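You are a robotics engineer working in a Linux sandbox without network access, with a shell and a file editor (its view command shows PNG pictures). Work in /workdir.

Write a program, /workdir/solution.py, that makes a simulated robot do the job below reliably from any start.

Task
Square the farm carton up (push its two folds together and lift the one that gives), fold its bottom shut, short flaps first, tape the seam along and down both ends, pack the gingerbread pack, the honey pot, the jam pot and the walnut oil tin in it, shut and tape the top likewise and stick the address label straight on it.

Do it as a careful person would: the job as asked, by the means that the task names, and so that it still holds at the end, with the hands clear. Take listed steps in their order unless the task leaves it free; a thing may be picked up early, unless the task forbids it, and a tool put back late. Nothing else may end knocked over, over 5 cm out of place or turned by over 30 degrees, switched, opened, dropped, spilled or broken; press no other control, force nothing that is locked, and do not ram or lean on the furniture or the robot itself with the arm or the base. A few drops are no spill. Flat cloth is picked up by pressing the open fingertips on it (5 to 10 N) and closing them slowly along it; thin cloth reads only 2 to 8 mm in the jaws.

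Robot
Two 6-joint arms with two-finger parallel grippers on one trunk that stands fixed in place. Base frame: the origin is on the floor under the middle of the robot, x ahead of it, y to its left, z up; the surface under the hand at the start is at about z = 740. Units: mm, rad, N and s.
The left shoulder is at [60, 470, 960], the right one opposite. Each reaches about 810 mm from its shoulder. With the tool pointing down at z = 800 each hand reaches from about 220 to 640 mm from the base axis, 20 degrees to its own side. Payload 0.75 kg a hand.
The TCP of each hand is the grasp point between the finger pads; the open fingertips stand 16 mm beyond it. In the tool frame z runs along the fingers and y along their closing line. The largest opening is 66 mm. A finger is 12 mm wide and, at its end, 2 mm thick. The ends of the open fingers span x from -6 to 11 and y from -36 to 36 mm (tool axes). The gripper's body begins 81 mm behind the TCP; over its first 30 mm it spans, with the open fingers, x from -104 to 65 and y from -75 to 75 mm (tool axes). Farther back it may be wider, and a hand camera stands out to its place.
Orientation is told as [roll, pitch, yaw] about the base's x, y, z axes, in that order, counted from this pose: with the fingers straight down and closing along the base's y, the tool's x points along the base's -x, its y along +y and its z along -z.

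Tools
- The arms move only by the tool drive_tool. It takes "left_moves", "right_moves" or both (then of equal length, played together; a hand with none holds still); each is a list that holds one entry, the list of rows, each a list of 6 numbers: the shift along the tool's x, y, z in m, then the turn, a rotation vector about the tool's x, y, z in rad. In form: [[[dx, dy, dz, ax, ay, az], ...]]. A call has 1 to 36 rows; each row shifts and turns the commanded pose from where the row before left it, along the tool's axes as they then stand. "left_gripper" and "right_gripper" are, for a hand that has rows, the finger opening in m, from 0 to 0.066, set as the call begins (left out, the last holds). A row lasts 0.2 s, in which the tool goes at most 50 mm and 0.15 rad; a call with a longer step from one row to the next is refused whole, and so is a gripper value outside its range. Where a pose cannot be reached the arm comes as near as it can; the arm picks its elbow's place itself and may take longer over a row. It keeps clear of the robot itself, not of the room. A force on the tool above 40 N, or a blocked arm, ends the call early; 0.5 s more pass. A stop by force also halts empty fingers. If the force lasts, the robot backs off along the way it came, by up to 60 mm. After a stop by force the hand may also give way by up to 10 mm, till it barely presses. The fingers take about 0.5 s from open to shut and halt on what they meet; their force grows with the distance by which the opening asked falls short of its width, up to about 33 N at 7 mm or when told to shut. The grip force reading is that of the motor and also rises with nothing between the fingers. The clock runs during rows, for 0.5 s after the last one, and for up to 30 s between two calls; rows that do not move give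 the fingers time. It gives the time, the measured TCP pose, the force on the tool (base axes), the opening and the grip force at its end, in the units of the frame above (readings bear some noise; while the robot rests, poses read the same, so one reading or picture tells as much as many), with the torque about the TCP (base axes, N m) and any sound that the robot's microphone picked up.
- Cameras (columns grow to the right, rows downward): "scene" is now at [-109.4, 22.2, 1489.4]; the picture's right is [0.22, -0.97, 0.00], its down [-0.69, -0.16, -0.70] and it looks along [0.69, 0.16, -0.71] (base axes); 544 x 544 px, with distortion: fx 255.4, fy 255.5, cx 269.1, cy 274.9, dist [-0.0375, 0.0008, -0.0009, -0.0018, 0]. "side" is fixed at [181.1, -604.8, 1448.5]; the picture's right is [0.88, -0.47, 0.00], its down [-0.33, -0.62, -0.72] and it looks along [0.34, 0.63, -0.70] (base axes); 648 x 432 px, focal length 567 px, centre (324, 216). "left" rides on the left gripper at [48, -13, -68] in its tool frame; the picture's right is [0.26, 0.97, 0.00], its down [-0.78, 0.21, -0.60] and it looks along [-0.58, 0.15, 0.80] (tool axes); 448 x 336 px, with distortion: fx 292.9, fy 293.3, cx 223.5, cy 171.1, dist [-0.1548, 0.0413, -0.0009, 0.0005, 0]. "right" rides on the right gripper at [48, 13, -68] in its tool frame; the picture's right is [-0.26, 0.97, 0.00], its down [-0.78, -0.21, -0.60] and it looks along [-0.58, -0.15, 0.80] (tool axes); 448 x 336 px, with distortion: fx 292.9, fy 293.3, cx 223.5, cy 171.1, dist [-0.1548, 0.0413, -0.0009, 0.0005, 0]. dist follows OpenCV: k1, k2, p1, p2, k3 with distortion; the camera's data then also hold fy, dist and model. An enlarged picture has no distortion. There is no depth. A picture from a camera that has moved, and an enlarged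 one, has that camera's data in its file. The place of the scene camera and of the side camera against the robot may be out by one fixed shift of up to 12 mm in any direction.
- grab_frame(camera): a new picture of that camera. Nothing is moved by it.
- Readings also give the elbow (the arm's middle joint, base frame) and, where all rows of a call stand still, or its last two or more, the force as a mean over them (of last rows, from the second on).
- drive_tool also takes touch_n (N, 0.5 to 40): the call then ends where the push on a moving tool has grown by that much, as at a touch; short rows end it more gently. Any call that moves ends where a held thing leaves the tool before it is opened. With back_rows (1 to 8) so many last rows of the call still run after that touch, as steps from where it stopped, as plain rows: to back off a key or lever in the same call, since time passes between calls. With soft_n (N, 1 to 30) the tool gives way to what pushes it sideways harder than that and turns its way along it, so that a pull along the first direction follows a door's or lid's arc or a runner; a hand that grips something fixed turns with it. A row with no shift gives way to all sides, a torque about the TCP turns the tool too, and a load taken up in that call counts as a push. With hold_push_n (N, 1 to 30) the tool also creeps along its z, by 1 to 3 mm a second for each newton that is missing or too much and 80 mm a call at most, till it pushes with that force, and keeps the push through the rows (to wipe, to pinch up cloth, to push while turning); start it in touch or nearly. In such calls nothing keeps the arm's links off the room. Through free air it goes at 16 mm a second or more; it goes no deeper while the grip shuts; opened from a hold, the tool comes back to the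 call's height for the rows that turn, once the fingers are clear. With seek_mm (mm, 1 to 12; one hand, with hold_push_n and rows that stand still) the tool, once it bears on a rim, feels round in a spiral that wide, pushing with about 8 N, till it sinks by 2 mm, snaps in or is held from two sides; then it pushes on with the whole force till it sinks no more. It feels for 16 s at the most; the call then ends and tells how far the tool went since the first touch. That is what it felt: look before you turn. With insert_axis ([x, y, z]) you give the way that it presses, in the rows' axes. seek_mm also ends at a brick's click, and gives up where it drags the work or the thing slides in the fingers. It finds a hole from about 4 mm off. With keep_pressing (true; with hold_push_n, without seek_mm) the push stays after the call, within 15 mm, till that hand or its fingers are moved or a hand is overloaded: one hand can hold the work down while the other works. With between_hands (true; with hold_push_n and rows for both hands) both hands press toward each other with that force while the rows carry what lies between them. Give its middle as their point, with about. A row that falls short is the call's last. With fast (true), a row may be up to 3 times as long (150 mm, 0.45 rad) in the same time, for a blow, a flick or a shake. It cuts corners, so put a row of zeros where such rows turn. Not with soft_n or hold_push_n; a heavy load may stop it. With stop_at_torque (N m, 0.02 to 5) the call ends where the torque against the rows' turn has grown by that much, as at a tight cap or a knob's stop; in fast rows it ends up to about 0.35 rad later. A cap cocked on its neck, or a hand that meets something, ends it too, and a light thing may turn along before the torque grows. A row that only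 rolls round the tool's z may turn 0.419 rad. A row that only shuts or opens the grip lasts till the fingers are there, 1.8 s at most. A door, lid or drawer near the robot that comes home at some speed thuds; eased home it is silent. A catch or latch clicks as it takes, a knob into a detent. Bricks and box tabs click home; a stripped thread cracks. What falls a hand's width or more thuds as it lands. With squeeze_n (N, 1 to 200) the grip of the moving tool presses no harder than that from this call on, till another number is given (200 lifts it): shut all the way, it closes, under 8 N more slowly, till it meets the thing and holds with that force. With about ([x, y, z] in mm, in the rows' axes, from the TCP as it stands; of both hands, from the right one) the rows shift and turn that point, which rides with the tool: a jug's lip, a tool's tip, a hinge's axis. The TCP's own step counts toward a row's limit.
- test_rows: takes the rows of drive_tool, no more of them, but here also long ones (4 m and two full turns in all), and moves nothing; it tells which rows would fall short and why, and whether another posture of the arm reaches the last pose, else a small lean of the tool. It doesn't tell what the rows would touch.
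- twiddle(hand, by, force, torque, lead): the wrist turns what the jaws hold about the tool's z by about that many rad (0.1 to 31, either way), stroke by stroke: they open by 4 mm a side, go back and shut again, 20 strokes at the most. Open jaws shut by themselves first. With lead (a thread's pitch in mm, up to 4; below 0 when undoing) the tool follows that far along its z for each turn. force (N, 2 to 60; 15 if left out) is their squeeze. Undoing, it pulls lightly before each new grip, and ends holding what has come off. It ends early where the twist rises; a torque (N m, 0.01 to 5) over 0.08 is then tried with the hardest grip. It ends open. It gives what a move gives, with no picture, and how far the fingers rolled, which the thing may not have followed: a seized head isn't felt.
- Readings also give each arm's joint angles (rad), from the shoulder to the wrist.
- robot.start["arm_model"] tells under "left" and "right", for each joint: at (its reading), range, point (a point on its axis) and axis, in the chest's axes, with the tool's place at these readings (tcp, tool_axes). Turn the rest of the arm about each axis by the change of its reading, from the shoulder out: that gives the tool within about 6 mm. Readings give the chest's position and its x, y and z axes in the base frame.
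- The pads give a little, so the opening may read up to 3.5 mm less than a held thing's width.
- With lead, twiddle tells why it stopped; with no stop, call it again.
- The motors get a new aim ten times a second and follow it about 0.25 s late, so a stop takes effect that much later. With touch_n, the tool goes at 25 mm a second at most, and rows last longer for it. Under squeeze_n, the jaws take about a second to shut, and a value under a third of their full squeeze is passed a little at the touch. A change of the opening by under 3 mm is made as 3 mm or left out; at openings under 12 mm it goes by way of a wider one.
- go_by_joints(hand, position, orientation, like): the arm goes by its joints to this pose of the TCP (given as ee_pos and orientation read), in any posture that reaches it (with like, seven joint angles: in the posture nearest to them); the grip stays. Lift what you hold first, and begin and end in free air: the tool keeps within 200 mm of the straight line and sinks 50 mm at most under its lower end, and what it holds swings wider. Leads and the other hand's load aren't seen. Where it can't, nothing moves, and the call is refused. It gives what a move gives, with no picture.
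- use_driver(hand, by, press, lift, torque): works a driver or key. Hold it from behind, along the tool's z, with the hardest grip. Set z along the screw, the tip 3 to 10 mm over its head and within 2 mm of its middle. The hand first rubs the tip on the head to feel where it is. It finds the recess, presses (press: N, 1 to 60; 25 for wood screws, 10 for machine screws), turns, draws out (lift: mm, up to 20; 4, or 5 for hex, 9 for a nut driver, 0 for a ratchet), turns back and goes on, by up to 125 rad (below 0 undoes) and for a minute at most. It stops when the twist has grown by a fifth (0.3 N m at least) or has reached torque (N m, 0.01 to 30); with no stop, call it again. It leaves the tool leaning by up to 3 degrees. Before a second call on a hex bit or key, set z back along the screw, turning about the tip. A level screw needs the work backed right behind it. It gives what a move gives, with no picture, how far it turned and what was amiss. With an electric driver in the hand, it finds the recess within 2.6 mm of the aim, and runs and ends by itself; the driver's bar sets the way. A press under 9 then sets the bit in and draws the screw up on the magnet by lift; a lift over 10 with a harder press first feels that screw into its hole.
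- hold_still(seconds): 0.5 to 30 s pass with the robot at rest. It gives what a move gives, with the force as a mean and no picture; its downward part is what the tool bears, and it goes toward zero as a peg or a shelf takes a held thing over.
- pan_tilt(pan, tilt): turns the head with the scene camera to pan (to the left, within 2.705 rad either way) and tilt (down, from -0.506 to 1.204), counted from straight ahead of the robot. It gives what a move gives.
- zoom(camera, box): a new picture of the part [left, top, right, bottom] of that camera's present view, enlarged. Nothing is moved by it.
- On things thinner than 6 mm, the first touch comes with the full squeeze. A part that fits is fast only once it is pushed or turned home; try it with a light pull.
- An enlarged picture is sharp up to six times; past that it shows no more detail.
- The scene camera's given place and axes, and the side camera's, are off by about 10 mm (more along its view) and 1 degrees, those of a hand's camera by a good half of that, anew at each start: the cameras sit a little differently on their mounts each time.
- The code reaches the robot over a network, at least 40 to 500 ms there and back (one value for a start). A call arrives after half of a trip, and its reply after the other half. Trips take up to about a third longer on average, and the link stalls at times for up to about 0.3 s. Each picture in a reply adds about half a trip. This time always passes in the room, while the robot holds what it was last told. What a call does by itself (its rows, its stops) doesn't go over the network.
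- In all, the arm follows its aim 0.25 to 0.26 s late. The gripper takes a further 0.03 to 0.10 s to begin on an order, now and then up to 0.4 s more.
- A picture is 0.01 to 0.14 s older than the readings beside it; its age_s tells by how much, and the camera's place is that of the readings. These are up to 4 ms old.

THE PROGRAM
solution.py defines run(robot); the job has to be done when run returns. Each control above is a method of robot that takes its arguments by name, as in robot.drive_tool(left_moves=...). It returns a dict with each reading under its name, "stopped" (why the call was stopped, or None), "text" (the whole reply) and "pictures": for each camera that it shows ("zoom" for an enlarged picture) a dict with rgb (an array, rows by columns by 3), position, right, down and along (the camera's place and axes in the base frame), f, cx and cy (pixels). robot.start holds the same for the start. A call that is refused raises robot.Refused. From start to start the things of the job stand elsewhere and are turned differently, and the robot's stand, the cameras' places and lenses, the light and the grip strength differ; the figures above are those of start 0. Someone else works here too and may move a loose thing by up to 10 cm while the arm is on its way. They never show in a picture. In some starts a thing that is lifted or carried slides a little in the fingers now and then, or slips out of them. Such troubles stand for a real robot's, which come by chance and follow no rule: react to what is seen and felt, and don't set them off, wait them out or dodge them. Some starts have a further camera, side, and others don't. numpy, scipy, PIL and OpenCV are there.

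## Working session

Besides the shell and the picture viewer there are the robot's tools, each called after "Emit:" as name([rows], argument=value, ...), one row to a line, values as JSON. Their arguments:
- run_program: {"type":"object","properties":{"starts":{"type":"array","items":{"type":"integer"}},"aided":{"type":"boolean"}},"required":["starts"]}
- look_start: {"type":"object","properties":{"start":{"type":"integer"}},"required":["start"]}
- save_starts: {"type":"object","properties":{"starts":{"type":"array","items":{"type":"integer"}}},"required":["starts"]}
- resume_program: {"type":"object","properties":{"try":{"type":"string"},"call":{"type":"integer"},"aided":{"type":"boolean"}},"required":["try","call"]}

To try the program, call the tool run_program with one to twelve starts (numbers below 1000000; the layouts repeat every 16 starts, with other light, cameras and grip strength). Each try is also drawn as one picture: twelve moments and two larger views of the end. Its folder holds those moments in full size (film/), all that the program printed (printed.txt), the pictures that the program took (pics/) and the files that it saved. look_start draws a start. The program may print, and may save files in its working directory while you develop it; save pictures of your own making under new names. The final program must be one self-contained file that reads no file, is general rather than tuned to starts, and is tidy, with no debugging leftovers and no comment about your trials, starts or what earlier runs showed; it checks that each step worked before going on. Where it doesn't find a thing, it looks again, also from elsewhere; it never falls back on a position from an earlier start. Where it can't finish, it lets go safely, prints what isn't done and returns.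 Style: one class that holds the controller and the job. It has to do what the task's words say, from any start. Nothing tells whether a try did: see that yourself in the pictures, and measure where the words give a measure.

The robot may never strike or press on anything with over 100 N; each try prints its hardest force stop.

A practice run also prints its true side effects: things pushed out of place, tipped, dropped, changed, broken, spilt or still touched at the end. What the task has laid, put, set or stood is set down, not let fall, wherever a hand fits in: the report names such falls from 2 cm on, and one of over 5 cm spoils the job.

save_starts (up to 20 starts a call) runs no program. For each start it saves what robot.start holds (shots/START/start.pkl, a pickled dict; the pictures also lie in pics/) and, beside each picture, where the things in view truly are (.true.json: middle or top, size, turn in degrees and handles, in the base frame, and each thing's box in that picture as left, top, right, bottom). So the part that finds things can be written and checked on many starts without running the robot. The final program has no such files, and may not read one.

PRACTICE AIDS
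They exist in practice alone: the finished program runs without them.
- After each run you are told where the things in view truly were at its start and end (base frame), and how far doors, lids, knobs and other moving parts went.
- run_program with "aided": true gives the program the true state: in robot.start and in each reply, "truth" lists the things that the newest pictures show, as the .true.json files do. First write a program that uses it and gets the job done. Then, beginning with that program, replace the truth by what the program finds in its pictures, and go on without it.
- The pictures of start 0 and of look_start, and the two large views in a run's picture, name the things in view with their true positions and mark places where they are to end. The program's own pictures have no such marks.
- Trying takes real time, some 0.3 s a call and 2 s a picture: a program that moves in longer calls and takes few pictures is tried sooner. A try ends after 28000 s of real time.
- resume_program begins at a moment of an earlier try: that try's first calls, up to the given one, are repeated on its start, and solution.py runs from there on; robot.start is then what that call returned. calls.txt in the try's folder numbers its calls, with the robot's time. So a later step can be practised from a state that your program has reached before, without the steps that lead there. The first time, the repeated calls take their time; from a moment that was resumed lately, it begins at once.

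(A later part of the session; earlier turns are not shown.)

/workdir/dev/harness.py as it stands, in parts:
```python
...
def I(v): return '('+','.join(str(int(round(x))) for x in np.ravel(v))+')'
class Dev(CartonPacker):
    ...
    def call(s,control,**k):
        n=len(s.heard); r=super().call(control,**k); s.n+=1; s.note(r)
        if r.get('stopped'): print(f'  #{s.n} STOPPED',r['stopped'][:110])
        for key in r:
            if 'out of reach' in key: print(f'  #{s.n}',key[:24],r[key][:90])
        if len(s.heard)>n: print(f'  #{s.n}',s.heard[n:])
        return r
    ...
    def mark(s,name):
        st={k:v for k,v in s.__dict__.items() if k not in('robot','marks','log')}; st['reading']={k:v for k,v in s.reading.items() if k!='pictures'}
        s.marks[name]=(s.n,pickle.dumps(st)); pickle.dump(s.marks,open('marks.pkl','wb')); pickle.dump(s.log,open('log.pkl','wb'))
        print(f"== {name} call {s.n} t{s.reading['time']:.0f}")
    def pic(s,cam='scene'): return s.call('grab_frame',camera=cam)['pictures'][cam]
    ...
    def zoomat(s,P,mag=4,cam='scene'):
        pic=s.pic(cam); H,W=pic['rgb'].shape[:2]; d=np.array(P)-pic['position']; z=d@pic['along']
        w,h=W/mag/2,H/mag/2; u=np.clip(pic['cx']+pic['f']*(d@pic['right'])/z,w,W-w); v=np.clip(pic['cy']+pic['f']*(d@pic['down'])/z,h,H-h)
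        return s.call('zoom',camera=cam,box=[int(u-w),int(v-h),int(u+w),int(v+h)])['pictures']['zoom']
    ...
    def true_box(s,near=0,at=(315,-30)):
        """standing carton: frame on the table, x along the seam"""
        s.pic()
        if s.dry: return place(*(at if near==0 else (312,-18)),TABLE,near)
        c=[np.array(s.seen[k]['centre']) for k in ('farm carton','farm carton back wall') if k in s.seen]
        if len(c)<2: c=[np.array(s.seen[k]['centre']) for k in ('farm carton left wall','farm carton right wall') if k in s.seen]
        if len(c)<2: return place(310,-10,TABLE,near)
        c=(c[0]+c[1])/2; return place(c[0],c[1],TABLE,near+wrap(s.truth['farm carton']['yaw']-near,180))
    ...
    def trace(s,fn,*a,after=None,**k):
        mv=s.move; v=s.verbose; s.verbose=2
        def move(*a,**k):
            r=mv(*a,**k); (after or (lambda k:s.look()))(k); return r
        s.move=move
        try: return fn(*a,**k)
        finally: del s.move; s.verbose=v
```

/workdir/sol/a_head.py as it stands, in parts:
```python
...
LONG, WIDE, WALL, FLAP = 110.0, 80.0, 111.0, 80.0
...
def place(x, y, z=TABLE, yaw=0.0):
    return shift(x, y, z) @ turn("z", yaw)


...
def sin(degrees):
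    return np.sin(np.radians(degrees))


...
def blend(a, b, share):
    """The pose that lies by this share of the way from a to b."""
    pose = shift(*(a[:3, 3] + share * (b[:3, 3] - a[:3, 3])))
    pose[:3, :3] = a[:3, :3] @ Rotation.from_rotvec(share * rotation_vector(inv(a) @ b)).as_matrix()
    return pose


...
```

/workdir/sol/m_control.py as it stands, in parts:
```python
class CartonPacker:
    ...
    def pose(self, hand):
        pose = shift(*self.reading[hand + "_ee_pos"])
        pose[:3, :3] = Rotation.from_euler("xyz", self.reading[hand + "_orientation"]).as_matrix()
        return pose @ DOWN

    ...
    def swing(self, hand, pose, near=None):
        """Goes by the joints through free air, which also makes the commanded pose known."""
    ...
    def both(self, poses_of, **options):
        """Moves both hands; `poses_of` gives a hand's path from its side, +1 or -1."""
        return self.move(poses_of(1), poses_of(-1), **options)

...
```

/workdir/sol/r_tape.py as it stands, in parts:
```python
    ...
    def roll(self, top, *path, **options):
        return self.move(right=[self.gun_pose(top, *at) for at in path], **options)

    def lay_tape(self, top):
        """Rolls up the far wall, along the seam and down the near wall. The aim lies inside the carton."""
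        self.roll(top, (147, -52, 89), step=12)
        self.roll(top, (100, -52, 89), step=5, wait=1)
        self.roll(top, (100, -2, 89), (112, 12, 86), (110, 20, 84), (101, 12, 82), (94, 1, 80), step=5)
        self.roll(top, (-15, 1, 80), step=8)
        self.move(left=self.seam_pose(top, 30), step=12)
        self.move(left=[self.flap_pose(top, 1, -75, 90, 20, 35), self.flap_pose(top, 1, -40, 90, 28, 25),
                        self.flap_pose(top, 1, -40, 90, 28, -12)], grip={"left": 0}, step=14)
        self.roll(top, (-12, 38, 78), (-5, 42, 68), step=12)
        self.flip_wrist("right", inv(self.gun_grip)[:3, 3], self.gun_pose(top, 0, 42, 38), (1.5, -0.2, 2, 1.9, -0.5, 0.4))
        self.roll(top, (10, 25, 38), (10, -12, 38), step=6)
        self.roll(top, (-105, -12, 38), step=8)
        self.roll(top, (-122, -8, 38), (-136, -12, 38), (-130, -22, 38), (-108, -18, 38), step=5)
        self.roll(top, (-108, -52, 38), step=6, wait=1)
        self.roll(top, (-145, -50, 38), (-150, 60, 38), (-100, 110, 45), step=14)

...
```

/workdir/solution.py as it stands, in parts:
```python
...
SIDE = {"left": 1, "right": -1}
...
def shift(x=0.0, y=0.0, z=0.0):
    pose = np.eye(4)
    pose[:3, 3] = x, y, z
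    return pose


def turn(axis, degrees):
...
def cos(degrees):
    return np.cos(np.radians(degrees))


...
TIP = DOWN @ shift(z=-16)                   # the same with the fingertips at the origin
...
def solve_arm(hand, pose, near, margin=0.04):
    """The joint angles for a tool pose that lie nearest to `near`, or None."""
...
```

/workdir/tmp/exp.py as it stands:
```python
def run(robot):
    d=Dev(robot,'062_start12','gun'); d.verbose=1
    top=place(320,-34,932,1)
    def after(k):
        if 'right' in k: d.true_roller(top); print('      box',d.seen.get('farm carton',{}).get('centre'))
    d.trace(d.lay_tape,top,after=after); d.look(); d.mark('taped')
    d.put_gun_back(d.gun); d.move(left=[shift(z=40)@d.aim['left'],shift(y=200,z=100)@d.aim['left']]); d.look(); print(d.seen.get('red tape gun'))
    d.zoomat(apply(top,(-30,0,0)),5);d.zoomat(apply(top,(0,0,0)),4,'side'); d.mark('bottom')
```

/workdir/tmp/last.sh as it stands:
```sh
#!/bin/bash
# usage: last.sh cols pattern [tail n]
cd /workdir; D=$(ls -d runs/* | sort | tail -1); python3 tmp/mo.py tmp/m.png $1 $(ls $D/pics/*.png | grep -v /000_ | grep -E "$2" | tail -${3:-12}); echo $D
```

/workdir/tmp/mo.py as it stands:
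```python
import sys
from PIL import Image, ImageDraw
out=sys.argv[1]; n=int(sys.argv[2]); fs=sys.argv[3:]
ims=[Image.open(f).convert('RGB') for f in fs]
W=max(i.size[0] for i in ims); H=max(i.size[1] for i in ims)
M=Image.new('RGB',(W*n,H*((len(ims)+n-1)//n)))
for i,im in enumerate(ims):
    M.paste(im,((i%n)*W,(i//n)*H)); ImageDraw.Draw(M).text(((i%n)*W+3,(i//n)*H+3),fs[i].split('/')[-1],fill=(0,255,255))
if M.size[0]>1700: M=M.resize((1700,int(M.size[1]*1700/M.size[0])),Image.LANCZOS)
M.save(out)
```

Emit:
resume_program(try="062_start12", call=115, aided=true)

```text
start 12: the program ran to its end; ended at 312 s after 39 calls; force stops 0; side effects: none; picture: runs/063_start12/film.png
truly, at the start (base frame, mm): farm carton middle [400.0, -40.0, 742.0], turned -90.0 degrees; gingerbread pack middle [360.0, 322.0, 761.0], turned -69.0 degrees; farm carton inside top [350.0, -40.0, 823.0], turned -90.0 degrees; honey pot middle [310.0, -380.0, 769.0], turned -90.0 degrees; jam pot middle [384.0, -382.0, 769.0], turned -62.0 degrees; walnut oil tin middle [252.0, 181.0, 774.0], turned 102.0 degrees; address label middle [498.0, 200.0, 815.0], turned -90.0 degrees; label feeder middle [531.0, 200.0, 777.0], turned -90.0 degrees; farm carton left wall middle [400.0, -10.0, 748.0], turned to 2.0 degrees (shut 90.0, open 0.0); farm carton left bottom flap middle [308.0, -10.0, 748.0], turned to 0.0 degrees (shut 90.0, open 0.0); farm carton left top flap middle [492.0, -10.0, 748.0], turned to 0.0 degrees (shut 90.0, open 0.0); farm carton front bottom flap middle [304.0, -40.0, 742.0], turned to 0.0 degrees (shut 90.0, open 0.0); farm carton front top flap middle [496.0, -40.0, 742.0], turned to 0.0 degrees (shut 90.0, open 0.0); farm carton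 back bottom flap middle [304.0, -200.0, 751.0], turned to 0.0 degrees (shut 90.0, open 0.0); farm carton back wall middle [400.0, -200.0, 751.0], turned to 178.0 degrees (shut 90.0, open 0.0); farm carton back top flap middle [496.0, -200.0, 751.0], turned to 0.0 degrees (shut 90.0, open 0.0)
truly, at the end (base frame, mm): farm carton middle [319.0, -116.0, 876.0], turned 1.0 degrees; gingerbread pack middle [360.0, 322.0, 761.0], turned -69.0 degrees; farm carton inside top [318.0, -35.0, 926.0], turned 1.0 degrees; honey pot middle [310.0, -380.0, 769.0], turned -90.0 degrees; jam pot middle [559.0, -379.0, 769.0], turned -63.0 degrees; walnut oil tin middle [252.0, 181.0, 774.0], turned 102.0 degrees; address label middle [498.0, 200.0, 815.0], turned -90.0 degrees; red tape gun middle [426.0, -512.0, 769.0], turned 3.0 degrees; farm carton back wall middle [323.0, 47.0, 876.0], turned to 92.4 degrees (shut 90.0, open 0.0); farm carton back bottom flap middle [324.0, 7.0, 932.0], turned to 90.3 degrees (shut 90.0, open 0.0); farm carton left bottom flap middle [250.0, -37.0, 928.0], turned to 90.0 degrees (shut 90.0, open 0.0); farm carton right bottom flap middle [392.0, -32.0, 928.0], turned to 90.0 degrees (shut 90.0, open 0.0); farm carton back top flap middle [323.0, 48.0, 780.0], turned to -0.7 degrees (shut 90.0, open 0.0); farm carton left wall middle [209.0, -37.0, 876.0], turned to 87.6 degrees (shut 90.0, open 0.0); farm carton front bottom flap middle [319.0, -76.0, 932.0], turned to 90.2 degrees (shut 90.0, open 0.0); farm carton right wall middle [433.0, -32.0, 876.0], turned to 87.6 degrees (shut 90.0, open 0.0)
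truly, parts that move: farm carton left wall turns from 90 (shut) to 0 (open) degrees: 2 at the start, 2 to 88.2 on the way, 87.6 at the end; farm carton left bottom flap turns from 90 (shut) to 0 (open) degrees: 0 at the start, 0 to 90 on the way, 90 at the end; farm carton left top flap turns from 90 (shut) to 0 (open) degrees: 0 at the start, 0 to 0 on the way, 0 at the end; farm carton front bottom flap turns from 90 (shut) to 0 (open) degrees: 0 at the start, 0 to 90.3 on the way, 90.2 at the end; farm carton front top flap turns from 90 (shut) to 0 (open) degrees: 0 at the start, 0 to 3.6 on the way, 1.8 at the end; farm carton back bottom flap turns from 90 (shut) to 0 (open) degrees: 0 at the start, 0 to 90.3 on the way, 90.3 at the end; farm carton back wall turns from 90 (shut) to 0 (open) degrees: 178 at the start, 91.8 to 178 on the way, 92.4 at the end; farm carton back top flap turns from 90 (shut) to 0 (open) degrees: 0 at the start, -4.2 to 0 on the way, -0.7 at the end
#116 r p(499,-32,1084) e(1,-1,0) r(0,0,0) F(0,0,-1) w21.7
    roller (146,-2,-52) -est (-2,-1,0) al 90 side -1.0
      box [319.0, -117.0, 876.0]
  #118 ['heard: rip']
#118 r p(459,-37,1086) e(8,-5,2) r(0,-3,0) F(18,9,0) w22.3
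    roller (127,-5,-54) -est (10,1,-2) al 84 side -2.0
      box [319.0, -117.0, 876.0]
  #120 ['heard: rip, rip']
#120 r p(411,-34,1154) e(-1,-2,14) r(1,-1,0) F(12,7,7) w21.8
    roller (101,5,15) -est (4,3,-1) al 78 side -5.0
      box [319.0, -117.0, 876.0]
  #122 ['heard: rip, rip']
#122 r p(303,-36,1153) e(0,-2,14) r(1,-1,0) F(8,6,6) w21.8
    roller (-5,5,14) -est (6,3,-1) al 77 side -6.0
      box [319.0, -117.0, 876.0]
#124 l p(228,-36,977) e(-5,-1,1) r(0,0,-1) F(-2,15,-3) w56.6
#125 l p(281,24,952) e(2,-3,19) r(-2,-1,0) F(-1,1,19) w0.0
#126 r p(271,-34,1174) e(1,1,-1) r(0,0,0) F(8,9,0) w21.8
    roller (-1,2,41) -est (5,2,0) al 67 side -3.0
      box [319.0, -121.0, 876.0]
#128 r p(180,-36,1125) e(0,1,-1) r(0,0,0) F(1,-9,-7) w21.8
    roller (-2,6,44) -est (0,5,4) al 38 side -5.0
      box [319.0, -121.0, 876.0]
#130 r p(194,-37,1083) e(3,-1,11) r(0,-4,1) F(2,1,6) w21.8
    roller (26,8,16) -est (3,8,7) al 32 side -7.0
      box [319.0, -121.0, 876.0]
  #132 ['heard: rip, rip, rip']
#132 r p(77,-37,1080) e(1,1,8) r(0,-3,1) F(3,-5,0) w22.1
    roller (-92,6,14) -est (4,4,11) al 33 side -5.0
      box [319.0, -121.0, 876.0]
  #134 ['heard: rip']
#134 r p(68,-38,1066) e(-5,1,-1) r(0,1,0) F(-8,9,-4) w22.1
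    roller (-125,3,-24) -est (-9,1,-2) al 42 side -4.0
      box [319.0, -121.0, 876.0]
#136 r p(70,-38,1031) e(-3,1,-1) r(0,1,1) F(-4,0,1) w22.1
    roller (-124,2,-59) -est (-9,-2,-2) al 42 side -3.0
      box [319.0, -121.0, 876.0]
  #138 ['heard: snap']
#138 r p(102,-36,1211) e(2,1,1) r(0,0,0) F(-2,1,-8) w22.3
    roller (-106,-3,109) -est (-7,-4,-1) al 48 side -1.0
      box [319.0, -121.0, 876.0]
     bb=90 bt=-4 bw=92 fb=90 lb=90 lt=0 lw=88 rb=90 ('(319,-121,876)', 1.0, 90)
== taped call 140 t285
     bb=90 bt=-1 bw=92 fb=90 lb=90 lw=88 rb=90 ('(319,-116,876)', 1.0, 90)
{'name': 'red tape gun', 'centre': [426.0, -512.0, 769.0], 'size': [307.0, 125.0, 58.0], 'yaw': 3.0, 'tilt': 0, 'foot_top_z': [740.0, 798.0], 'handles': [[333.0, -534.0, 769.0]]}
== bottom call 154 t311
```

```bash
cd /workdir; tmp/last.sh 2 zoom 2
```

```text
runs/063_start12
```

View /workdir/tmp/m.png

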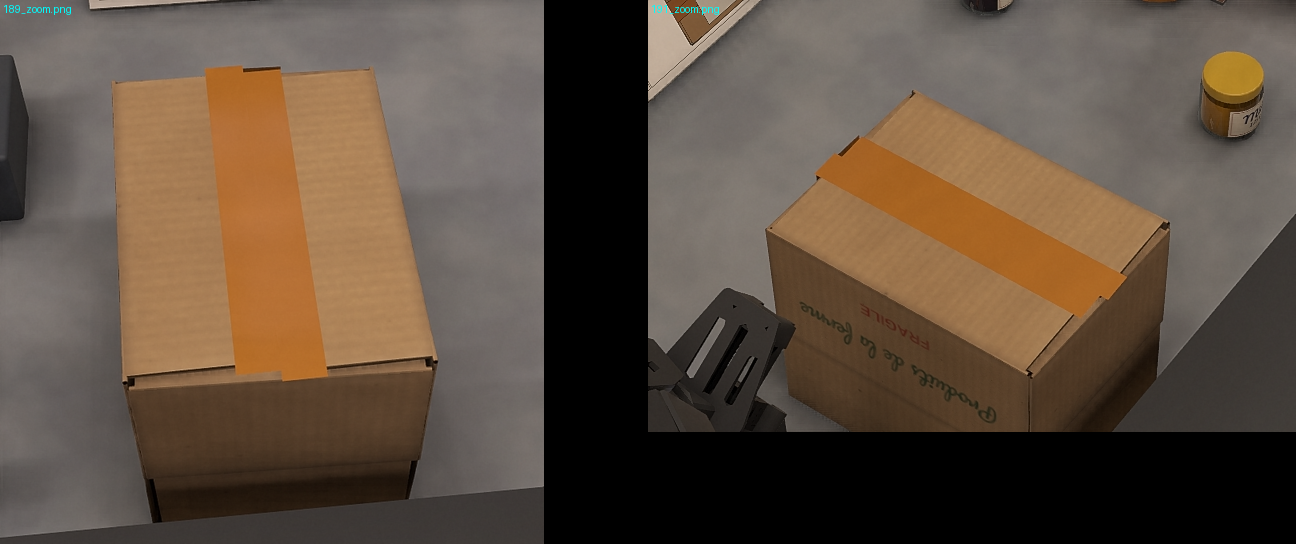

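```bash
cd /workdir; python3 - <<'E'
p='sol/r_tape.py'; s=open(p).read()
s=s.replace('''        self.roll(top, (-122, -8, 38), (-136, -12, 38), (-130, -22, 38), (-108, -18, 38), step=5)
        self.roll(top, (-108, -52, 38), step=6, wait=1)
        self.roll(top, (-145, -50, 38),''','''        self.roll(top, (-122, -10, 38), (-136, -10, 38), (-126, -12, 38), (-94, -8, 38), step=5)
        self.roll(top, (-94, -48, 38), step=6, wait=1)
        self.roll(top, (-145, -48, 38),''')
s=s.replace("(10, -12, 38), step=6)","(10, -14, 38), step=6)").replace("(-105, -12, 38)","(-105, -14, 38)")
open(p,'w').write(s)
E
dev/b 12 < tmp/exp.py.keep 2>/dev/null || true; cp tmp/exp.py tmp/e3.py; wc -l tmp/e3.py; dev/b 12 < tmp/e3.py
```

```text
8 tmp/e3.py
dry ok
resume 062_start12 115bash: tmp/exp.py.keep: No such file or directory
```

Emit:
resume_program(try="062_start12", call=115, aided=true)

```text
start 12: the program ran to its end; ended at 313 s after 39 calls; force stops 0; side effects: none; picture: runs/064_start12/film.png
truly, at the start (base frame, mm): farm carton middle [400.0, -40.0, 742.0], turned -90.0 degrees; gingerbread pack middle [360.0, 322.0, 761.0], turned -69.0 degrees; farm carton inside top [350.0, -40.0, 823.0], turned -90.0 degrees; honey pot middle [310.0, -380.0, 769.0], turned -90.0 degrees; jam pot middle [384.0, -382.0, 769.0], turned -62.0 degrees; walnut oil tin middle [252.0, 181.0, 774.0], turned 102.0 degrees; address label middle [498.0, 200.0, 815.0], turned -90.0 degrees; label feeder middle [531.0, 200.0, 777.0], turned -90.0 degrees; farm carton left wall middle [400.0, -10.0, 748.0], turned to 2.0 degrees (shut 90.0, open 0.0); farm carton left bottom flap middle [308.0, -10.0, 748.0], turned to 0.0 degrees (shut 90.0, open 0.0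); farm carton left top flap middle [492.0, -10.0, 748.0], turned to 0.0 degrees (shut 90.0, open 0.0); farm carton front bottom flap middle [304.0, -40.0, 742.0], turned to 0.0 degrees (shut 90.0, open 0.0); farm carton front top flap middle [496.0, -40.0, 742.0], turned to 0.0 degrees (shut 90.0, open 0.0); farm carton back bottom flap middle [304.0, -200.0, 751.0], turned to 0.0 degrees (shut 90.0, open 0.0); farm carton back wall middle [400.0, -200.0, 751.0], turned to 178.0 degrees (shut 90.0, open 0.0); farm carton back top flap middle [496.0, -200.0, 751.0], turned to 0.0 degrees (shut 90.0, open 0.0)
truly, at the end (base frame, mm): farm carton middle [319.0, -117.0, 876.0], turned 1.0 degrees; gingerbread pack middle [360.0, 322.0, 761.0], turned -69.0 degrees; farm carton inside top [318.0, -35.0, 926.0], turned 1.0 degrees; honey pot middle [310.0, -380.0, 769.0], turned -90.0 degrees; jam pot middle [559.0, -379.0, 769.0], turned -63.0 degrees; walnut oil tin middle [252.0, 181.0, 774.0], turned 102.0 degrees; address label middle [498.0, 200.0, 815.0], turned -90.0 degrees; red tape gun middle [426.0, -512.0, 769.0], turned 2.0 degrees; farm carton back wall middle [323.0, 47.0, 876.0], turned to 92.4 degrees (shut 90.0, open 0.0); farm carton back bottom flap middle [324.0, 6.0, 932.0], turned to 90.3 degrees (shut 90.0, open 0.0); farm carton left bottom flap middle [250.0, -38.0, 928.0], turned to 90.0 degrees (shut 90.0, open 0.0); farm carton right bottom flap middle [392.0, -32.0, 928.0], turned to 90.0 degrees (shut 90.0, open 0.0); farm carton back top flap middle [323.0, 48.0, 780.0], turned to -0.7 degrees (shut 90.0, open 0.0); farm carton left wall middle [209.0, -37.0, 876.0], turned to 87.6 degrees (shut 90.0, open 0.0); farm carton front bottom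 flap middle [319.0, -76.0, 932.0], turned to 90.2 degrees (shut 90.0, open 0.0); farm carton right wall middle [433.0, -33.0, 876.0], turned to 87.6 degrees (shut 90.0, open 0.0)
truly, parts that move: farm carton left wall turns from 90 (shut) to 0 (open) degrees: 2 at the start, 2 to 87.6 on the way, 87.6 at the end; farm carton left bottom flap turns from 90 (shut) to 0 (open) degrees: 0 at the start, 0 to 90 on the way, 90 at the end; farm carton left top flap turns from 90 (shut) to 0 (open) degrees: 0 at the start, 0 to 0 on the way, 0 at the end; farm carton front bottom flap turns from 90 (shut) to 0 (open) degrees: 0 at the start, 0 to 90.3 on the way, 90.2 at the end; farm carton front top flap turns from 90 (shut) to 0 (open) degrees: 0 at the start, 0 to 0 on the way, 0 at the end; farm carton back bottom flap turns from 90 (shut) to 0 (open) degrees: 0 at the start, 0 to 90.3 on the way, 90.3 at the end; farm carton back wall turns from 90 (shut) to 0 (open) degrees: 178 at the start, 92.4 to 178 on the way, 92.4 at the end; farm carton back top flap turns from 90 (shut) to 0 (open) degrees: 0 at the start, -4.4 to 0 on the way, -0.7 at the end
#116 r p(498,-32,1084) e(1,-1,0) r(0,0,0) F(0,0,0) w21.7
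    roller (146,-2,-53) -est (-2,-2,-1) al 90 side -1.0
      box [319.0, -117.0, 876.0]
  #118 ['heard: rip']
#118 r p(459,-37,1086) e(8,-5,2) r(0,-3,0) F(18,9,-1) w22.3
    roller (127,-7,-53) -est (9,0,-2) al 84 side -1.0
      box [319.0, -117.0, 876.0]
  #120 ['heard: rip, rip']
#120 r p(411,-34,1154) e(-1,-2,14) r(1,-1,0) F(12,6,7) w21.8
    roller (101,5,15) -est (3,2,-1) al 78 side -5.0
      box [319.0, -117.0, 876.0]
  #122 ['heard: rip, rip']
#122 r p(303,-37,1153) e(0,-2,14) r(1,-2,0) F(8,6,6) w21.8
    roller (-5,5,14) -est (5,3,-1) al 77 side -6.0
      box [319.0, -117.0, 876.0]
#124 l p(227,-36,977) e(-5,-1,1) r(0,0,-1) F(-2,15,-3) w56.6
#125 l p(281,24,952) e(2,-3,19) r(-2,-1,0) F(-1,1,19) w0.0
#126 r p(270,-33,1174) e(0,2,-1) r(0,0,0) F(6,8,2) w21.8
    roller (-3,4,41) -est (4,3,0) al 68 side -4.0
      box [319.0, -121.0, 876.0]
#128 r p(181,-36,1125) e(0,1,-1) r(0,0,0) F(1,-8,-7) w21.8
    roller (1,6,46) -est (2,4,6) al 37 side -5.0
      box [319.0, -122.0, 876.0]
  #130 ['heard: rip']
#130 r p(194,-37,1081) e(3,0,11) r(-1,-4,1) F(0,1,8) w22.0
    roller (25,7,15) -est (1,6,8) al 32 side -6.0
      box [319.0, -122.0, 876.0]
  #132 ['heard: rip, rip']
#132 r p(77,-37,1078) e(1,1,8) r(0,-3,1) F(4,-6,0) w22.3
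    roller (-92,6,13) -est (3,3,11) al 33 side -5.0
      box [319.0, -122.0, 876.0]
  #134 ['heard: rip, rip']
#134 r p(81,-38,1075) e(-6,0,-1) r(1,2,0) F(-8,10,-4) w23.0
    roller (-125,-1,-24) -est (-19,-5,-10) al 46 side -2.0
      box [319.0, -122.0, 876.0]
#136 r p(83,-38,1035) e(-4,1,-1) r(1,2,0) F(-5,0,2) w23.2
    roller (-123,-5,-65) -est (-20,-8,-11) al 46 side 0.0
      box [319.0, -122.0, 876.0]
  #138 ['heard: snap']
#138 r p(102,-37,1210) e(2,1,0) r(0,0,0) F(-2,2,-7) w23.2
    roller (-118,-7,101) -est (-19,-8,-9) al 52 side 1.0
      box [319.0, -122.0, 876.0]
     bb=90 bt=-4 bw=92 fb=90 lb=90 lw=88 rb=90 rw=88 ('(319,-122,876)', 1.0, 90)
== taped call 140 t286
     bb=90 bt=-1 bw=92 fb=90 lb=90 lw=88 rb=90 rw=88 ('(319,-117,876)', 1.0, 90)
{'name': 'red tape gun', 'centre': [426.0, -512.0, 769.0], 'size': [307.0, 125.0, 58.0], 'yaw': 2.0, 'tilt': 0, 'foot_top_z': [740.0, 798.0], 'handles': [[333.0, -532.0, 769.0]]}
== bottom call 154 t312
```

```bash
cd /workdir; tmp/last.sh 2 zoom 2
```

```text
runs/064_start12
```

View /workdir/tmp/m.png

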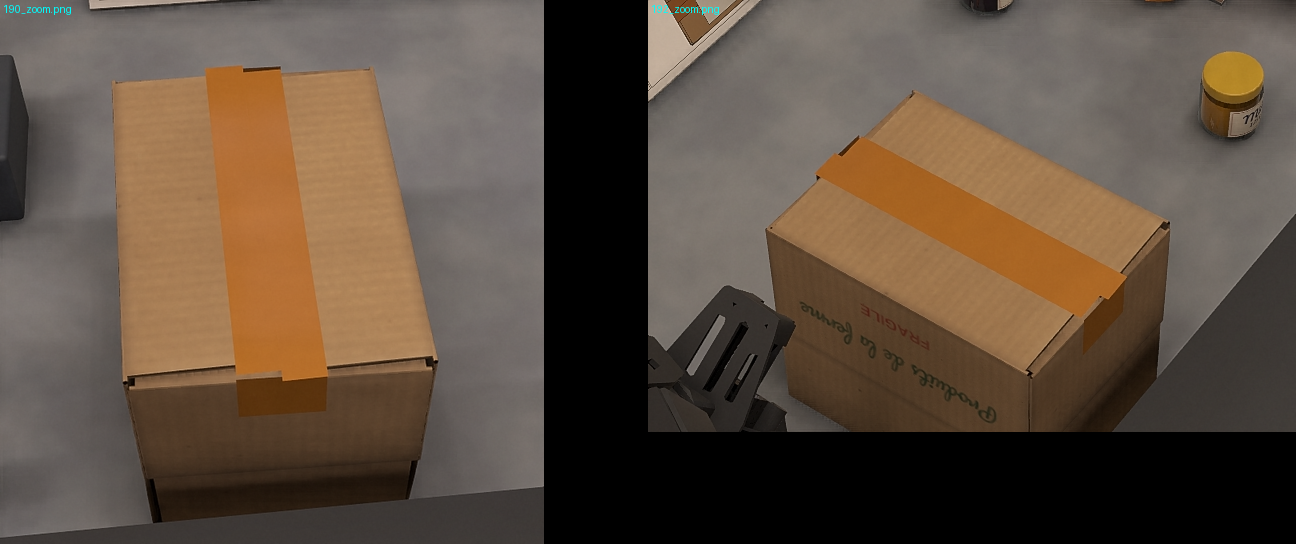

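```bash
cd /workdir
cat tmp/ik.py | head -20; cat > tmp/t3.py <<'E'
import runpy,numpy as np
np.set_printoptions(precision=2,suppress=True,linewidth=200)
G=runpy.run_path('solution.py'); globals().update(G)
for hand in SIDE:
  s=SIDE[hand]
  for roll in (90,-90):
    for sense in (1,-1):
      q=np.array([0.5,0,1.5,0,1,0]); out=[]; worst=0; Q=[]
      for th in np.linspace(0,180,37):
        z=np.interp(th,[0,20,160,180],[850,950,950,825]); al=35*cos(th)
        P=shift(315,-30,z)@turn('y',sense*th)@shift(y=s*75)@turn('x',-s*(90-al))@turn('z',roll)@TIP
        n=solve_arm(hand,P,q)
        if n is None: out.append(th); continue
        if th>0: worst=max(worst,abs(n-q).max())
        q=n; Q.append(q)
      print(hand,roll,sense,'fail',out,'step',round(worst,2),Q[0],Q[18],Q[-1],'cam up' if (turn('x',-s*55)@turn('z',roll)@TIP)[2,0]>0 else 'cam down')
E
python3 tmp/t3.py
```

```text
import runpy,numpy as np
G=runpy.run_path('/workdir/solution.py'); globals().update(G)
np.set_printoptions(precision=2,suppress=True,linewidth=200)
left 90 1 fail [] step 3.26 [0.77 0.41 2.08 1.75 0.64 0.82] [0.69 0.43 2.19 2.19 1.24 2.  ] [ 0.77  0.48  2.08 -1.3  -0.65  0.71] cam up
left 90 -1 fail [] step 0.27 [0.77 0.41 2.08 1.75 0.64 0.82] [ 0.69  0.43  2.19  2.19  1.24 -1.14] [ 0.77  0.48  2.08  1.84  0.65 -2.44] cam up
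left -90 1 fail [] step 3.03 [ 0.77  0.41  2.08 -1.39 -0.64  0.82] [ 0.69  0.43  2.19 -0.95 -1.24  2.  ] [0.77 0.48 2.08 1.84 0.65 0.71] cam down
left -90 -1 fail [] step 0.27 [ 0.77  0.41  2.08 -1.39 -0.64  0.82] [ 0.69  0.43  2.19 -0.95 -1.24 -1.14] [ 0.77  0.48  2.08 -1.3  -0.65 -2.44] cam down
right 90 1 fail [] step 3.04 [ 0.64  0.33  2.24 -1.43 -0.73  0.72] [ 0.53  0.36  2.32 -1.09 -1.35  1.97] [0.64 0.41 2.24 1.8  0.74 0.61] cam down
right 90 -1 fail [] step 0.27 [ 0.64  0.33  2.24 -1.43 -0.73  0.72] [ 0.53  0.36  2.32 -1.09 -1.35 -1.17] [ 0.64  0.41  2.24 -1.34 -0.74 -2.54] cam down
right -90 1 fail [] step 3.25 [0.64 0.33 2.24 1.71 0.73 0.72] [0.53 0.36 2.32 2.05 1.35 1.97] [ 0.64  0.41  2.24 -1.34 -0.74  0.61] cam up
right -90 -1 fail [] step 0.27 [0.64 0.33 2.24 1.71 0.73 0.72] [ 0.53  0.36  2.32  2.05  1.35 -1.17] [ 0.64  0.41  2.24  1.8   0.74 -2.54] cam up
```

```bash
cd /workdir; cat > sol/s_pack.py <<'E'

    # ---------------------------------------------------------------- turning over and packing

    def turn_over(self, box, spot):
        """Takes the carton between the open fingers of both hands and sets it on its taped bottom."""
        def palm(middle, side, roll, y):
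            return (middle @ turn("y", -roll) @ shift(y=side * y) @ turn("x", -side * (90 - 35 * cos(roll)))
                    @ turn("z", side * 90) @ TIP)

        first, last, wall, pressed = box @ shift(z=108), spot @ shift(z=87), WIDE + 3, WIDE - 9
        for hand, side in SIDE.items():
            self.swing(hand, shift(z=150) @ palm(first, side, 0, wall + 70), (0.7, 0.2, 2.0, 1.75, 0.7, 0.8))
        self.both(lambda s: palm(first, s, 0, wall + 25), grip={"left": 66, "right": 66}, step=22)
        self.both(lambda s: palm(first, s, 0, pressed), step=6, wait=1)
        way = [(shift(z=lift) @ blend(first, last, roll / 180), roll) for lift, roll in
               ((50, 0), (100, 10), *((110, roll) for roll in range(20, 171, 10)), (70, 180), (15, 180))]
        self.both(lambda s: [palm(middle, s, roll, pressed) for middle, roll in way], step=14)
        self.both(lambda s: palm(shift(z=-5) @ last, s, 180, pressed), step=5, wait=1)
        self.both(lambda s: palm(shift(z=-2) @ last, s, 180, wall + 15), step=6)
        self.both(lambda s: [palm(shift(z=z) @ last, s, 180, wall + y) for z, y in ((30, 50), (190, 80))])

    def splay_long_flaps(self, box):
        """Bends both long flaps outward till they lie level. They spring back half way and leave room for a hand."""
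        def inner_tip(side, angle, radius, gap=0.0):
            y, z = WIDE + radius * sin(angle) - gap * cos(angle), WALL + 3 + radius * cos(angle) + gap * sin(angle)
            return box @ shift(0, side * (y + 34), z) @ TIP

        for hand, side in SIDE.items():
            self.swing(hand, inner_tip(side, 0, 150, 14), (0.8, 0, 1.5, 0, 1.4, 0.8))
        self.both(lambda s: inner_tip(s, 0, 58, 14), step=18)
        self.both(lambda s: [inner_tip(s, angle, 58) for angle in range(0, 101, 10)], step=9, wait=1)
        self.both(lambda s: [inner_tip(s, *at) for at in ((70, 60), (45, 62, 8), (20, 130))], step=16)
E
cat >> dev/harness.py <<'E'
    def flaps(s):
        s.pic(); print('    ',' '.join(f"{''.join(w[0] for w in k.split()[2:4])}={t['now']:.0f}" for k,t in sorted(s.seen.items()) if 'now' in t and 'bottom' not in k),[(I(t['centre']),t['yaw'],t['tilt']) for k,t in s.seen.items() if k=='farm carton'])
E
dev/b 12 <<'E'
def run(robot):
    d=Dev(robot,'064_start12','bottom'); d.verbose=1
    d.trace(d.turn_over,d.true_box(),place(315,-30),after=lambda k:d.flaps()); d.mark('over')
    d.zoomat((300,-30,850),4)
    d.trace(d.splay_long_flaps,d.true_box(),after=lambda k:d.flaps()); d.mark('splayed')
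    d.zoomat((300,-30,850),3,'side')
E
```

```text
dry ok
resume 064_start12 154
```

Emit:
resume_program(try="064_start12", call=154, aided=true)

```text
start 12: the program ran to its end; ended at 354 s after 25 calls; force stops 1, the hardest at 45 N; side effects: fp carton front bottom is still touched; picture: runs/065_start12/film.png
truly, at the start (base frame, mm): farm carton middle [400.0, -40.0, 742.0], turned -90.0 degrees; gingerbread pack middle [360.0, 322.0, 761.0], turned -69.0 degrees; farm carton inside top [350.0, -40.0, 823.0], turned -90.0 degrees; honey pot middle [310.0, -380.0, 769.0], turned -90.0 degrees; jam pot middle [384.0, -382.0, 769.0], turned -62.0 degrees; walnut oil tin middle [252.0, 181.0, 774.0], turned 102.0 degrees; address label middle [498.0, 200.0, 815.0], turned -90.0 degrees; label feeder middle [531.0, 200.0, 777.0], turned -90.0 degrees; farm carton left wall middle [400.0, -10.0, 748.0], turned to 2.0 degrees (shut 90.0, open 0.0); farm carton left bottom flap middle [308.0, -10.0, 748.0], turned to 0.0 degrees (shut 90.0, open 0.0); farm carton left top flap middle [492.0, -10.0, 748.0], turned to 0.0 degrees (shut 90.0, open 0.0); farm carton front bottom flap middle [304.0, -40.0, 742.0], turned to 0.0 degrees (shut 90.0, open 0.0); farm carton front top flap middle [496.0, -40.0, 742.0], turned to 0.0 degrees (shut 90.0, open 0.0); farm carton back bottom flap middle [304.0, -200.0, 751.0], turned to 0.0 degrees (shut 90.0, open 0.0); farm carton back wall middle [400.0, -200.0, 751.0], turned to 178.0 degrees (shut 90.0, open 0.0); farm carton back top flap middle [496.0, -200.0, 751.0], turned to 0.0 degrees (shut 90.0, open 0.0)
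truly, at the end (base frame, mm): farm carton middle [330.0, -144.0, 874.0], turned 0.0 degrees; gingerbread pack middle [360.0, 322.0, 761.0], turned -69.0 degrees; farm carton inside top [330.0, -68.0, 932.0], turned 0.0 degrees; honey pot middle [310.0, -380.0, 769.0], turned -90.0 degrees; jam pot middle [559.0, -379.0, 769.0], turned -63.0 degrees; walnut oil tin middle [252.0, 181.0, 774.0], turned 102.0 degrees; address label middle [498.0, 200.0, 815.0], turned -90.0 degrees; farm carton front bottom flap middle [330.0, -110.0, 933.0], turned to 90.1 degrees (shut 90.0, open 0.0); farm carton back wall middle [337.0, 18.0, 891.0], turned to 92.4 degrees (shut 90.0, open 0.0); farm carton left bottom flap middle [262.0, -70.0, 934.0], turned to 89.9 degrees (shut 90.0, open 0.0); farm carton right bottom flap middle [405.0, -67.0, 934.0], turned to 89.9 degrees (shut 90.0, open 0.0); farm carton back top flap middle [337.0, 28.0, 796.0], turned to 0.4 degrees (shut 90.0, open 0.0); farm carton back bottom flap middle [337.0, -28.0, 942.0], turned to 90.2 degrees (shut 90.0, open 0.0); farm carton right wall middle [445.0, -64.0, 883.0], turned to 87.6 degrees (shut 90.0, open 0.0); farm carton front top flap middle [330.0, -128.0, 779.0], turned to 8.6 degrees (shut 90.0, open 0.0); farm carton left wall middle [222.0, -62.0, 883.0], turned to 87.6 degrees (shut 90.0, open 0.0)
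truly, parts that move: farm carton left wall turns from 90 (shut) to 0 (open) degrees: 2 at the start, 2 to 87.6 on the way, 87.6 at the end; farm carton left bottom flap turns from 90 (shut) to 0 (open) degrees: 0 at the start, 0 to 90 on the way, 89.9 at the end; farm carton left top flap turns from 90 (shut) to 0 (open) degrees: 0 at the start, 0 to 0 on the way, 0 at the end; farm carton front bottom flap turns from 90 (shut) to 0 (open) degrees: 0 at the start, 0 to 90.3 on the way, 90.1 at the end; farm carton front top flap turns from 90 (shut) to 0 (open) degrees: 0 at the start, -2 to 9.1 on the way, 8.6 at the end; farm carton back bottom flap turns from 90 (shut) to 0 (open) degrees: 0 at the start, 0 to 90.3 on the way, 90.2 at the end; farm carton back wall turns from 90 (shut) to 0 (open) degrees: 178 at the start, 92.4 to 178 on the way, 92.4 at the end; farm carton back top flap turns from 90 (shut) to 0 (open) degrees: 0 at the start, -4.4 to 1.8 on the way, 0.4 at the end
#158 l p(319,86,857) e(0,0,0) r(0,0,0) F(-5,8,3) w65.9
#158 r p(322,-156,854) e(-1,0,-3) r(0,0,0) F(-4,-4,3) w65.8
     bt=-1 bw=92 lt=0 lw=88 rw=88 [('(319,-117,876)', 1.0, 90)]
#160 l p(332,70,842) e(12,20,-15) r(3,0,2) F(-8,40,4) w65.9
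#160 r p(334,-140,845) e(11,-21,-12) r(-2,0,-2) F(-7,-38,4) w65.8
     bt=-0 bw=92 lw=88 rt=-0 rw=88 [('(317,-119,876)', -2.0, 90)]
#163 l p(324,76,840) e(9,22,-11) r(3,0,1) F(1,-2,4) w65.9
#163 r p(321,-136,841) e(6,-22,-10) r(-2,0,-1) F(1,2,5) w65.8
     bt=1 bw=92 lt=0 lw=88 rw=88 [('(326,-115,876)', 0.0, 90)]
#165 l p(323,77,818) e(8,23,-13) r(3,0,1) F(-1,1,5) w65.9
#165 r p(321,-137,820) e(6,-23,-11) r(-3,0,-1) F(-3,-1,4) w65.8
     bt=1 bw=92 lt=0 lw=88 rt=-0 rw=88 [('(326,-115,876)', 0.0, 90)]
#167 l p(326,106,823) e(11,24,-11) r(3,0,2) F(5,-6,-5) w65.9
#167 r p(323,-164,826) e(8,-23,-8) r(-2,-1,-1) F(4,5,-6) w65.8
     bt=1 bw=92 lt=0 lw=88 rt=-0 rw=88 [('(326,-115,876)', 0.0, 90)]
#169 l p(324,163,1017) e(9,17,-9) r(3,0,2) F(0,-1,-6) w65.9
#169 r p(321,-223,1020) e(6,-17,-6) r(-2,-1,-1) F(0,1,-6) w65.8
     bt=1 bw=92 lt=0 lw=88 rw=88 [('(326,-115,876)', 0.0, 90)]
== over call 170 t341
#176 l p(330,66,951) e(0,-1,23) r(-2,-1,0) F(0,3,31) w63.8
#176 r p(330,-133,949) e(0,1,21) r(1,-2,0) F(-4,-6,34) w63.6
     bt=2 bw=92 ft=-2 lw=88 rw=88 [('(326,-115,876)', 0.0, 90)]
  #178 STOPPED stopped in row 15 (right hand): the force on the tool passed its limit at 45 N (the readings are from after th
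#178 l p(330,129,902) e(0,0,0) r(0,0,0) F(-3,5,-3) w65.9
#178 r p(333,-180,945) e(0,0,0) r(0,0,0) F(-2,-4,3) w65.8
     bb=90 bt=0 bw=92 fb=90 ft=9 lb=90 lw=88 rb=90 rw=88 ('(330,-144,874)', 0.0, 84)
```

```bash
cd /workdir; tmp/last.sh 2 zoom 2
```

```text
runs/065_start12
```

View /workdir/tmp/m.png

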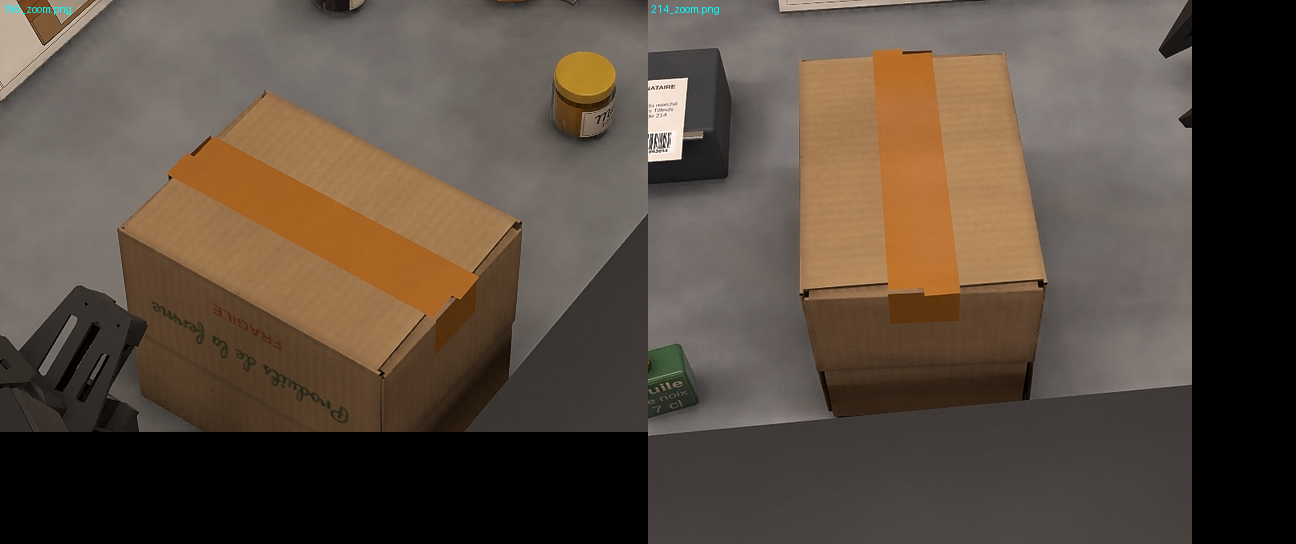

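```bash
cd /workdir/runs/065_start12; ls; sed -n '158,164p' calls.txt | cut -c1-600
```

```text
calls.txt
film
film.png
log.pkl
marks.pkl
pics
printed.txt
solution.py
158 319.8 s drive_tool
159 319.9 s grab_frame
160 322.3 s drive_tool
161 323.0 s grab_frame
162 331.0 s drive_tool
163 334.7 s drive_tool
164 334.9 s grab_frame
```

```bash
cd /workdir; python3 - <<'E'
p='dev/harness.py'; s=open(p).read()
s=s.replace("""            if 'out of reach' in key: print""","""            if control=='drive_tool' and not key.startswith(('left_','right_','chest','head','time','stopped','text','pictures','truth','dry','heard')): print""")
s=s.replace("key[:24],r[key][:90])","key[:40],str(r[key])[:110])")
open(p,'w').write(s)
p='sol/s_pack.py'; s=open(p).read()
i=s.index("    def turn_over"); j=s.index("    def splay_long")
s=s[:i]+'''    def turn_over(self, box, spot):
        """Takes the carton between the open fingers of both hands and sets it on its taped bottom."""
        def palm(middle, side, roll, y):
            """At y = 0 the fingers' nearest corners touch the wall."""
            tilt = 35 * cos(roll)
            return (middle @ turn("y", -roll) @ shift(y=side * (y + WIDE + 3.5 + 6 * abs(sin(tilt))))
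                    @ turn("x", -side * (90 - tilt)) @ turn("z", side * 90) @ TIP)

        first, last = box @ shift(z=108), spot @ shift(z=87)
        for hand, side in SIDE.items():
            self.swing(hand, shift(z=150) @ palm(first, side, 0, 70), (0.7, 0.2, 2.0, 1.75, 0.7, 0.8))
        self.both(lambda s: palm(first, s, 0, 25), grip={"left": 66, "right": 66}, step=22)
        for y in (6, 2, -2, -6, -10):
            self.both(lambda s: palm(first, s, 0, y), step=6, wait=1)
            lag = np.mean([side * (self.pose(hand) - self.aim[hand])[:3, 3] @ box[:3, 1] for hand, side in SIDE.items()])
            if lag > 3:
                break
        y += lag - 7
        way = [(shift(z=lift) @ blend(first, last, roll / 180), roll) for lift, roll in
               ((0, 0), (50, 0), (100, 10), *((110, roll) for roll in range(20, 171, 10)), (70, 180), (15, 180))]
        self.both(lambda s: [palm(middle, s, roll, y) for middle, roll in way], step=14)
        self.both(lambda s: palm(shift(z=-5) @ last, s, 180, y), step=5, wait=1)
        self.both(lambda s: palm(shift(z=-2) @ last, s, 180, y + 22), step=6)
        self.both(lambda s: [palm(shift(z=z) @ last, s, 180, y) for z, y in ((30, 50), (190, 80))])

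'''+s[j:]
open(p,'w').write(s)
E
dev/b 12 <<'E'
def run(robot):
    d=Dev(robot,'064_start12','bottom'); d.verbose=1
    d.trace(d.turn_over,d.true_box(),place(315,-30),after=lambda k:0); d.flaps(); d.mark('over')
    d.zoomat((300,-30,850),4)
    if not d.dry and d.seen['farm carton']['centre'][2]>810: return
    d.trace(d.splay_long_flaps,d.true_box(),after=lambda k:d.flaps()); d.mark('splayed')
    d.zoomat((300,-30,850),3,'side')
E
```

```text
dry ok
resume 064_start12 154
```

Emit:
resume_program(try="064_start12", call=154, aided=true)

```text
start 12: the program ran to its end; ended at 334 s after 9 calls; force stops 1, the hardest at 44 N; side effects: fp carton front bottom is still touched; picture: runs/066_start12/film.png
truly, at the start (base frame, mm): farm carton middle [400.0, -40.0, 742.0], turned -90.0 degrees; gingerbread pack middle [360.0, 322.0, 761.0], turned -69.0 degrees; farm carton inside top [350.0, -40.0, 823.0], turned -90.0 degrees; honey pot middle [310.0, -380.0, 769.0], turned -90.0 degrees; jam pot middle [384.0, -382.0, 769.0], turned -62.0 degrees; walnut oil tin middle [252.0, 181.0, 774.0], turned 102.0 degrees; address label middle [498.0, 200.0, 815.0], turned -90.0 degrees; label feeder middle [531.0, 200.0, 777.0], turned -90.0 degrees; farm carton left wall middle [400.0, -10.0, 748.0], turned to 2.0 degrees (shut 90.0, open 0.0); farm carton left bottom flap middle [308.0, -10.0, 748.0], turned to 0.0 degrees (shut 90.0, open 0.0); farm carton left top flap middle [492.0, -10.0, 748.0], turned to 0.0 degrees (shut 90.0, open 0.0); farm carton front bottom flap middle [304.0, -40.0, 742.0], turned to 0.0 degrees (shut 90.0, open 0.0); farm carton front top flap middle [496.0, -40.0, 742.0], turned to 0.0 degrees (shut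 90.0, open 0.0); farm carton back bottom flap middle [304.0, -200.0, 751.0], turned to 0.0 degrees (shut 90.0, open 0.0); farm carton back wall middle [400.0, -200.0, 751.0], turned to 178.0 degrees (shut 90.0, open 0.0); farm carton back top flap middle [496.0, -200.0, 751.0], turned to 0.0 degrees (shut 90.0, open 0.0)
truly, at the end (base frame, mm): farm carton middle [384.0, -115.0, 876.0], turned 7.0 degrees; gingerbread pack middle [360.0, 322.0, 761.0], turned -69.0 degrees; farm carton inside top [375.0, -34.0, 926.0], turned 7.0 degrees; honey pot middle [310.0, -380.0, 769.0], turned -90.0 degrees; jam pot middle [559.0, -379.0, 769.0], turned -63.0 degrees; walnut oil tin middle [252.0, 181.0, 774.0], turned 102.0 degrees; address label middle [498.0, 200.0, 815.0], turned -90.0 degrees; farm carton back wall middle [372.0, 48.0, 876.0], turned to 92.4 degrees (shut 90.0, open 0.0); farm carton front bottom flap middle [380.0, -75.0, 932.0], turned to 90.1 degrees (shut 90.0, open 0.0); farm carton left bottom flap middle [308.0, -43.0, 928.0], turned to 89.9 degrees (shut 90.0, open 0.0); farm carton back bottom flap middle [377.0, 8.0, 932.0], turned to 90.2 degrees (shut 90.0, open 0.0); farm carton left wall middle [267.0, -46.0, 876.0], turned to 87.6 degrees (shut 90.0, open 0.0); farm carton back top flap middle [372.0, 47.0, 780.0], turned to 1.5 degrees (shut 90.0, open 0.0); farm carton left top flap middle [267.0, -46.0, 784.0], turned to 0.0 degrees (shut 90.0, open 0.0); farm carton right bottom flap middle [449.0, -24.0, 928.0], turned to 89.9 degrees (shut 90.0, open 0.0); farm carton right wall middle [489.0, -20.0, 876.0], turned to 87.6 degrees (shut 90.0, open 0.0)
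truly, parts that move: farm carton left wall turns from 90 (shut) to 0 (open) degrees: 2 at the start, 2 to 87.6 on the way, 87.6 at the end; farm carton left bottom flap turns from 90 (shut) to 0 (open) degrees: 0 at the start, 0 to 90 on the way, 89.9 at the end; farm carton left top flap turns from 90 (shut) to 0 (open) degrees: 0 at the start, 0 to 0 on the way, 0 at the end; farm carton front bottom flap turns from 90 (shut) to 0 (open) degrees: 0 at the start, 0 to 90.2 on the way, 90.1 at the end; farm carton front top flap turns from 90 (shut) to 0 (open) degrees: 0 at the start, 0 to 0 on the way, 0 at the end; farm carton back bottom flap turns from 90 (shut) to 0 (open) degrees: 0 at the start, 0 to 90.3 on the way, 90.2 at the end; farm carton back wall turns from 90 (shut) to 0 (open) degrees: 178 at the start, 92.4 to 178 on the way, 92.4 at the end; farm carton back top flap turns from 90 (shut) to 0 (open) degrees: 0 at the start, -0.7 to 1.5 on the way, 1.5 at the end
  #158 left joints allow a turn about the tool' [3.665, -2.269]
  #158 right joints allow a turn about the tool [2.269, -3.665]
  #158 stops so far 1, the hardest at 47 N
#158 l p(319,90,857) e(0,0,0) r(0,0,0) F(-5,7,3) w65.9
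#158 r p(322,-160,855) e(-1,0,-2) r(-1,0,0) F(-5,-4,3) w65.8
  #159 left joints allow a turn about the tool' [3.84, -2.269]
  #159 right joints allow a turn about the tool [2.269, -3.665]
  #159 stops so far 1, the hardest at 47 N
#159 l p(320,72,856) e(0,1,-1) r(0,0,0) F(-5,8,4) w65.9
#159 r p(324,-140,856) e(1,1,-1) r(0,0,0) F(-5,-6,3) w65.8
  #160 left joints allow a turn about the tool' [3.84, -2.269]
  #160 right joints allow a turn about the tool [2.269, -3.665]
  #160 stops so far 1, the hardest at 47 N
#160 l p(323,70,854) e(4,3,-3) r(1,0,1) F(-4,13,3) w65.9
#160 r p(326,-140,854) e(3,-3,-3) r(-1,0,0) F(-4,-12,3) w65.8
  #161 left joints allow a turn about the tool' [1.571, -4.363]
  #161 right joints allow a turn about the tool [4.363, -1.571]
  #161 stops so far 1, the hardest at 47 N
  #162 STOPPED stopped in row 14 (right hand): the force on the tool passed its limit at 44 N (the readings are from after th
  #162 left joints allow a turn about the tool' [0.873, -5.061]
  #162 right joints allow a turn about the tool [5.236, -0.873]
  #162 stops so far 2, the hardest at 47 N
#162 l p(312,70,889) e(0,0,0) r(0,0,0) F(-1,0,-5) w65.9
#162 r p(326,-115,952) e(0,0,0) r(0,0,0) F(-2,1,2) w65.8
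     bb=90 bt=2 bw=92 fb=90 lb=90 lt=0 lw=88 rb=90 rw=88 ('(384,-115,876)', 7.0, 90)
```

```bash
cd /workdir; tmp/last.sh 2 zoom 2
```

```text
runs/066_start12
```

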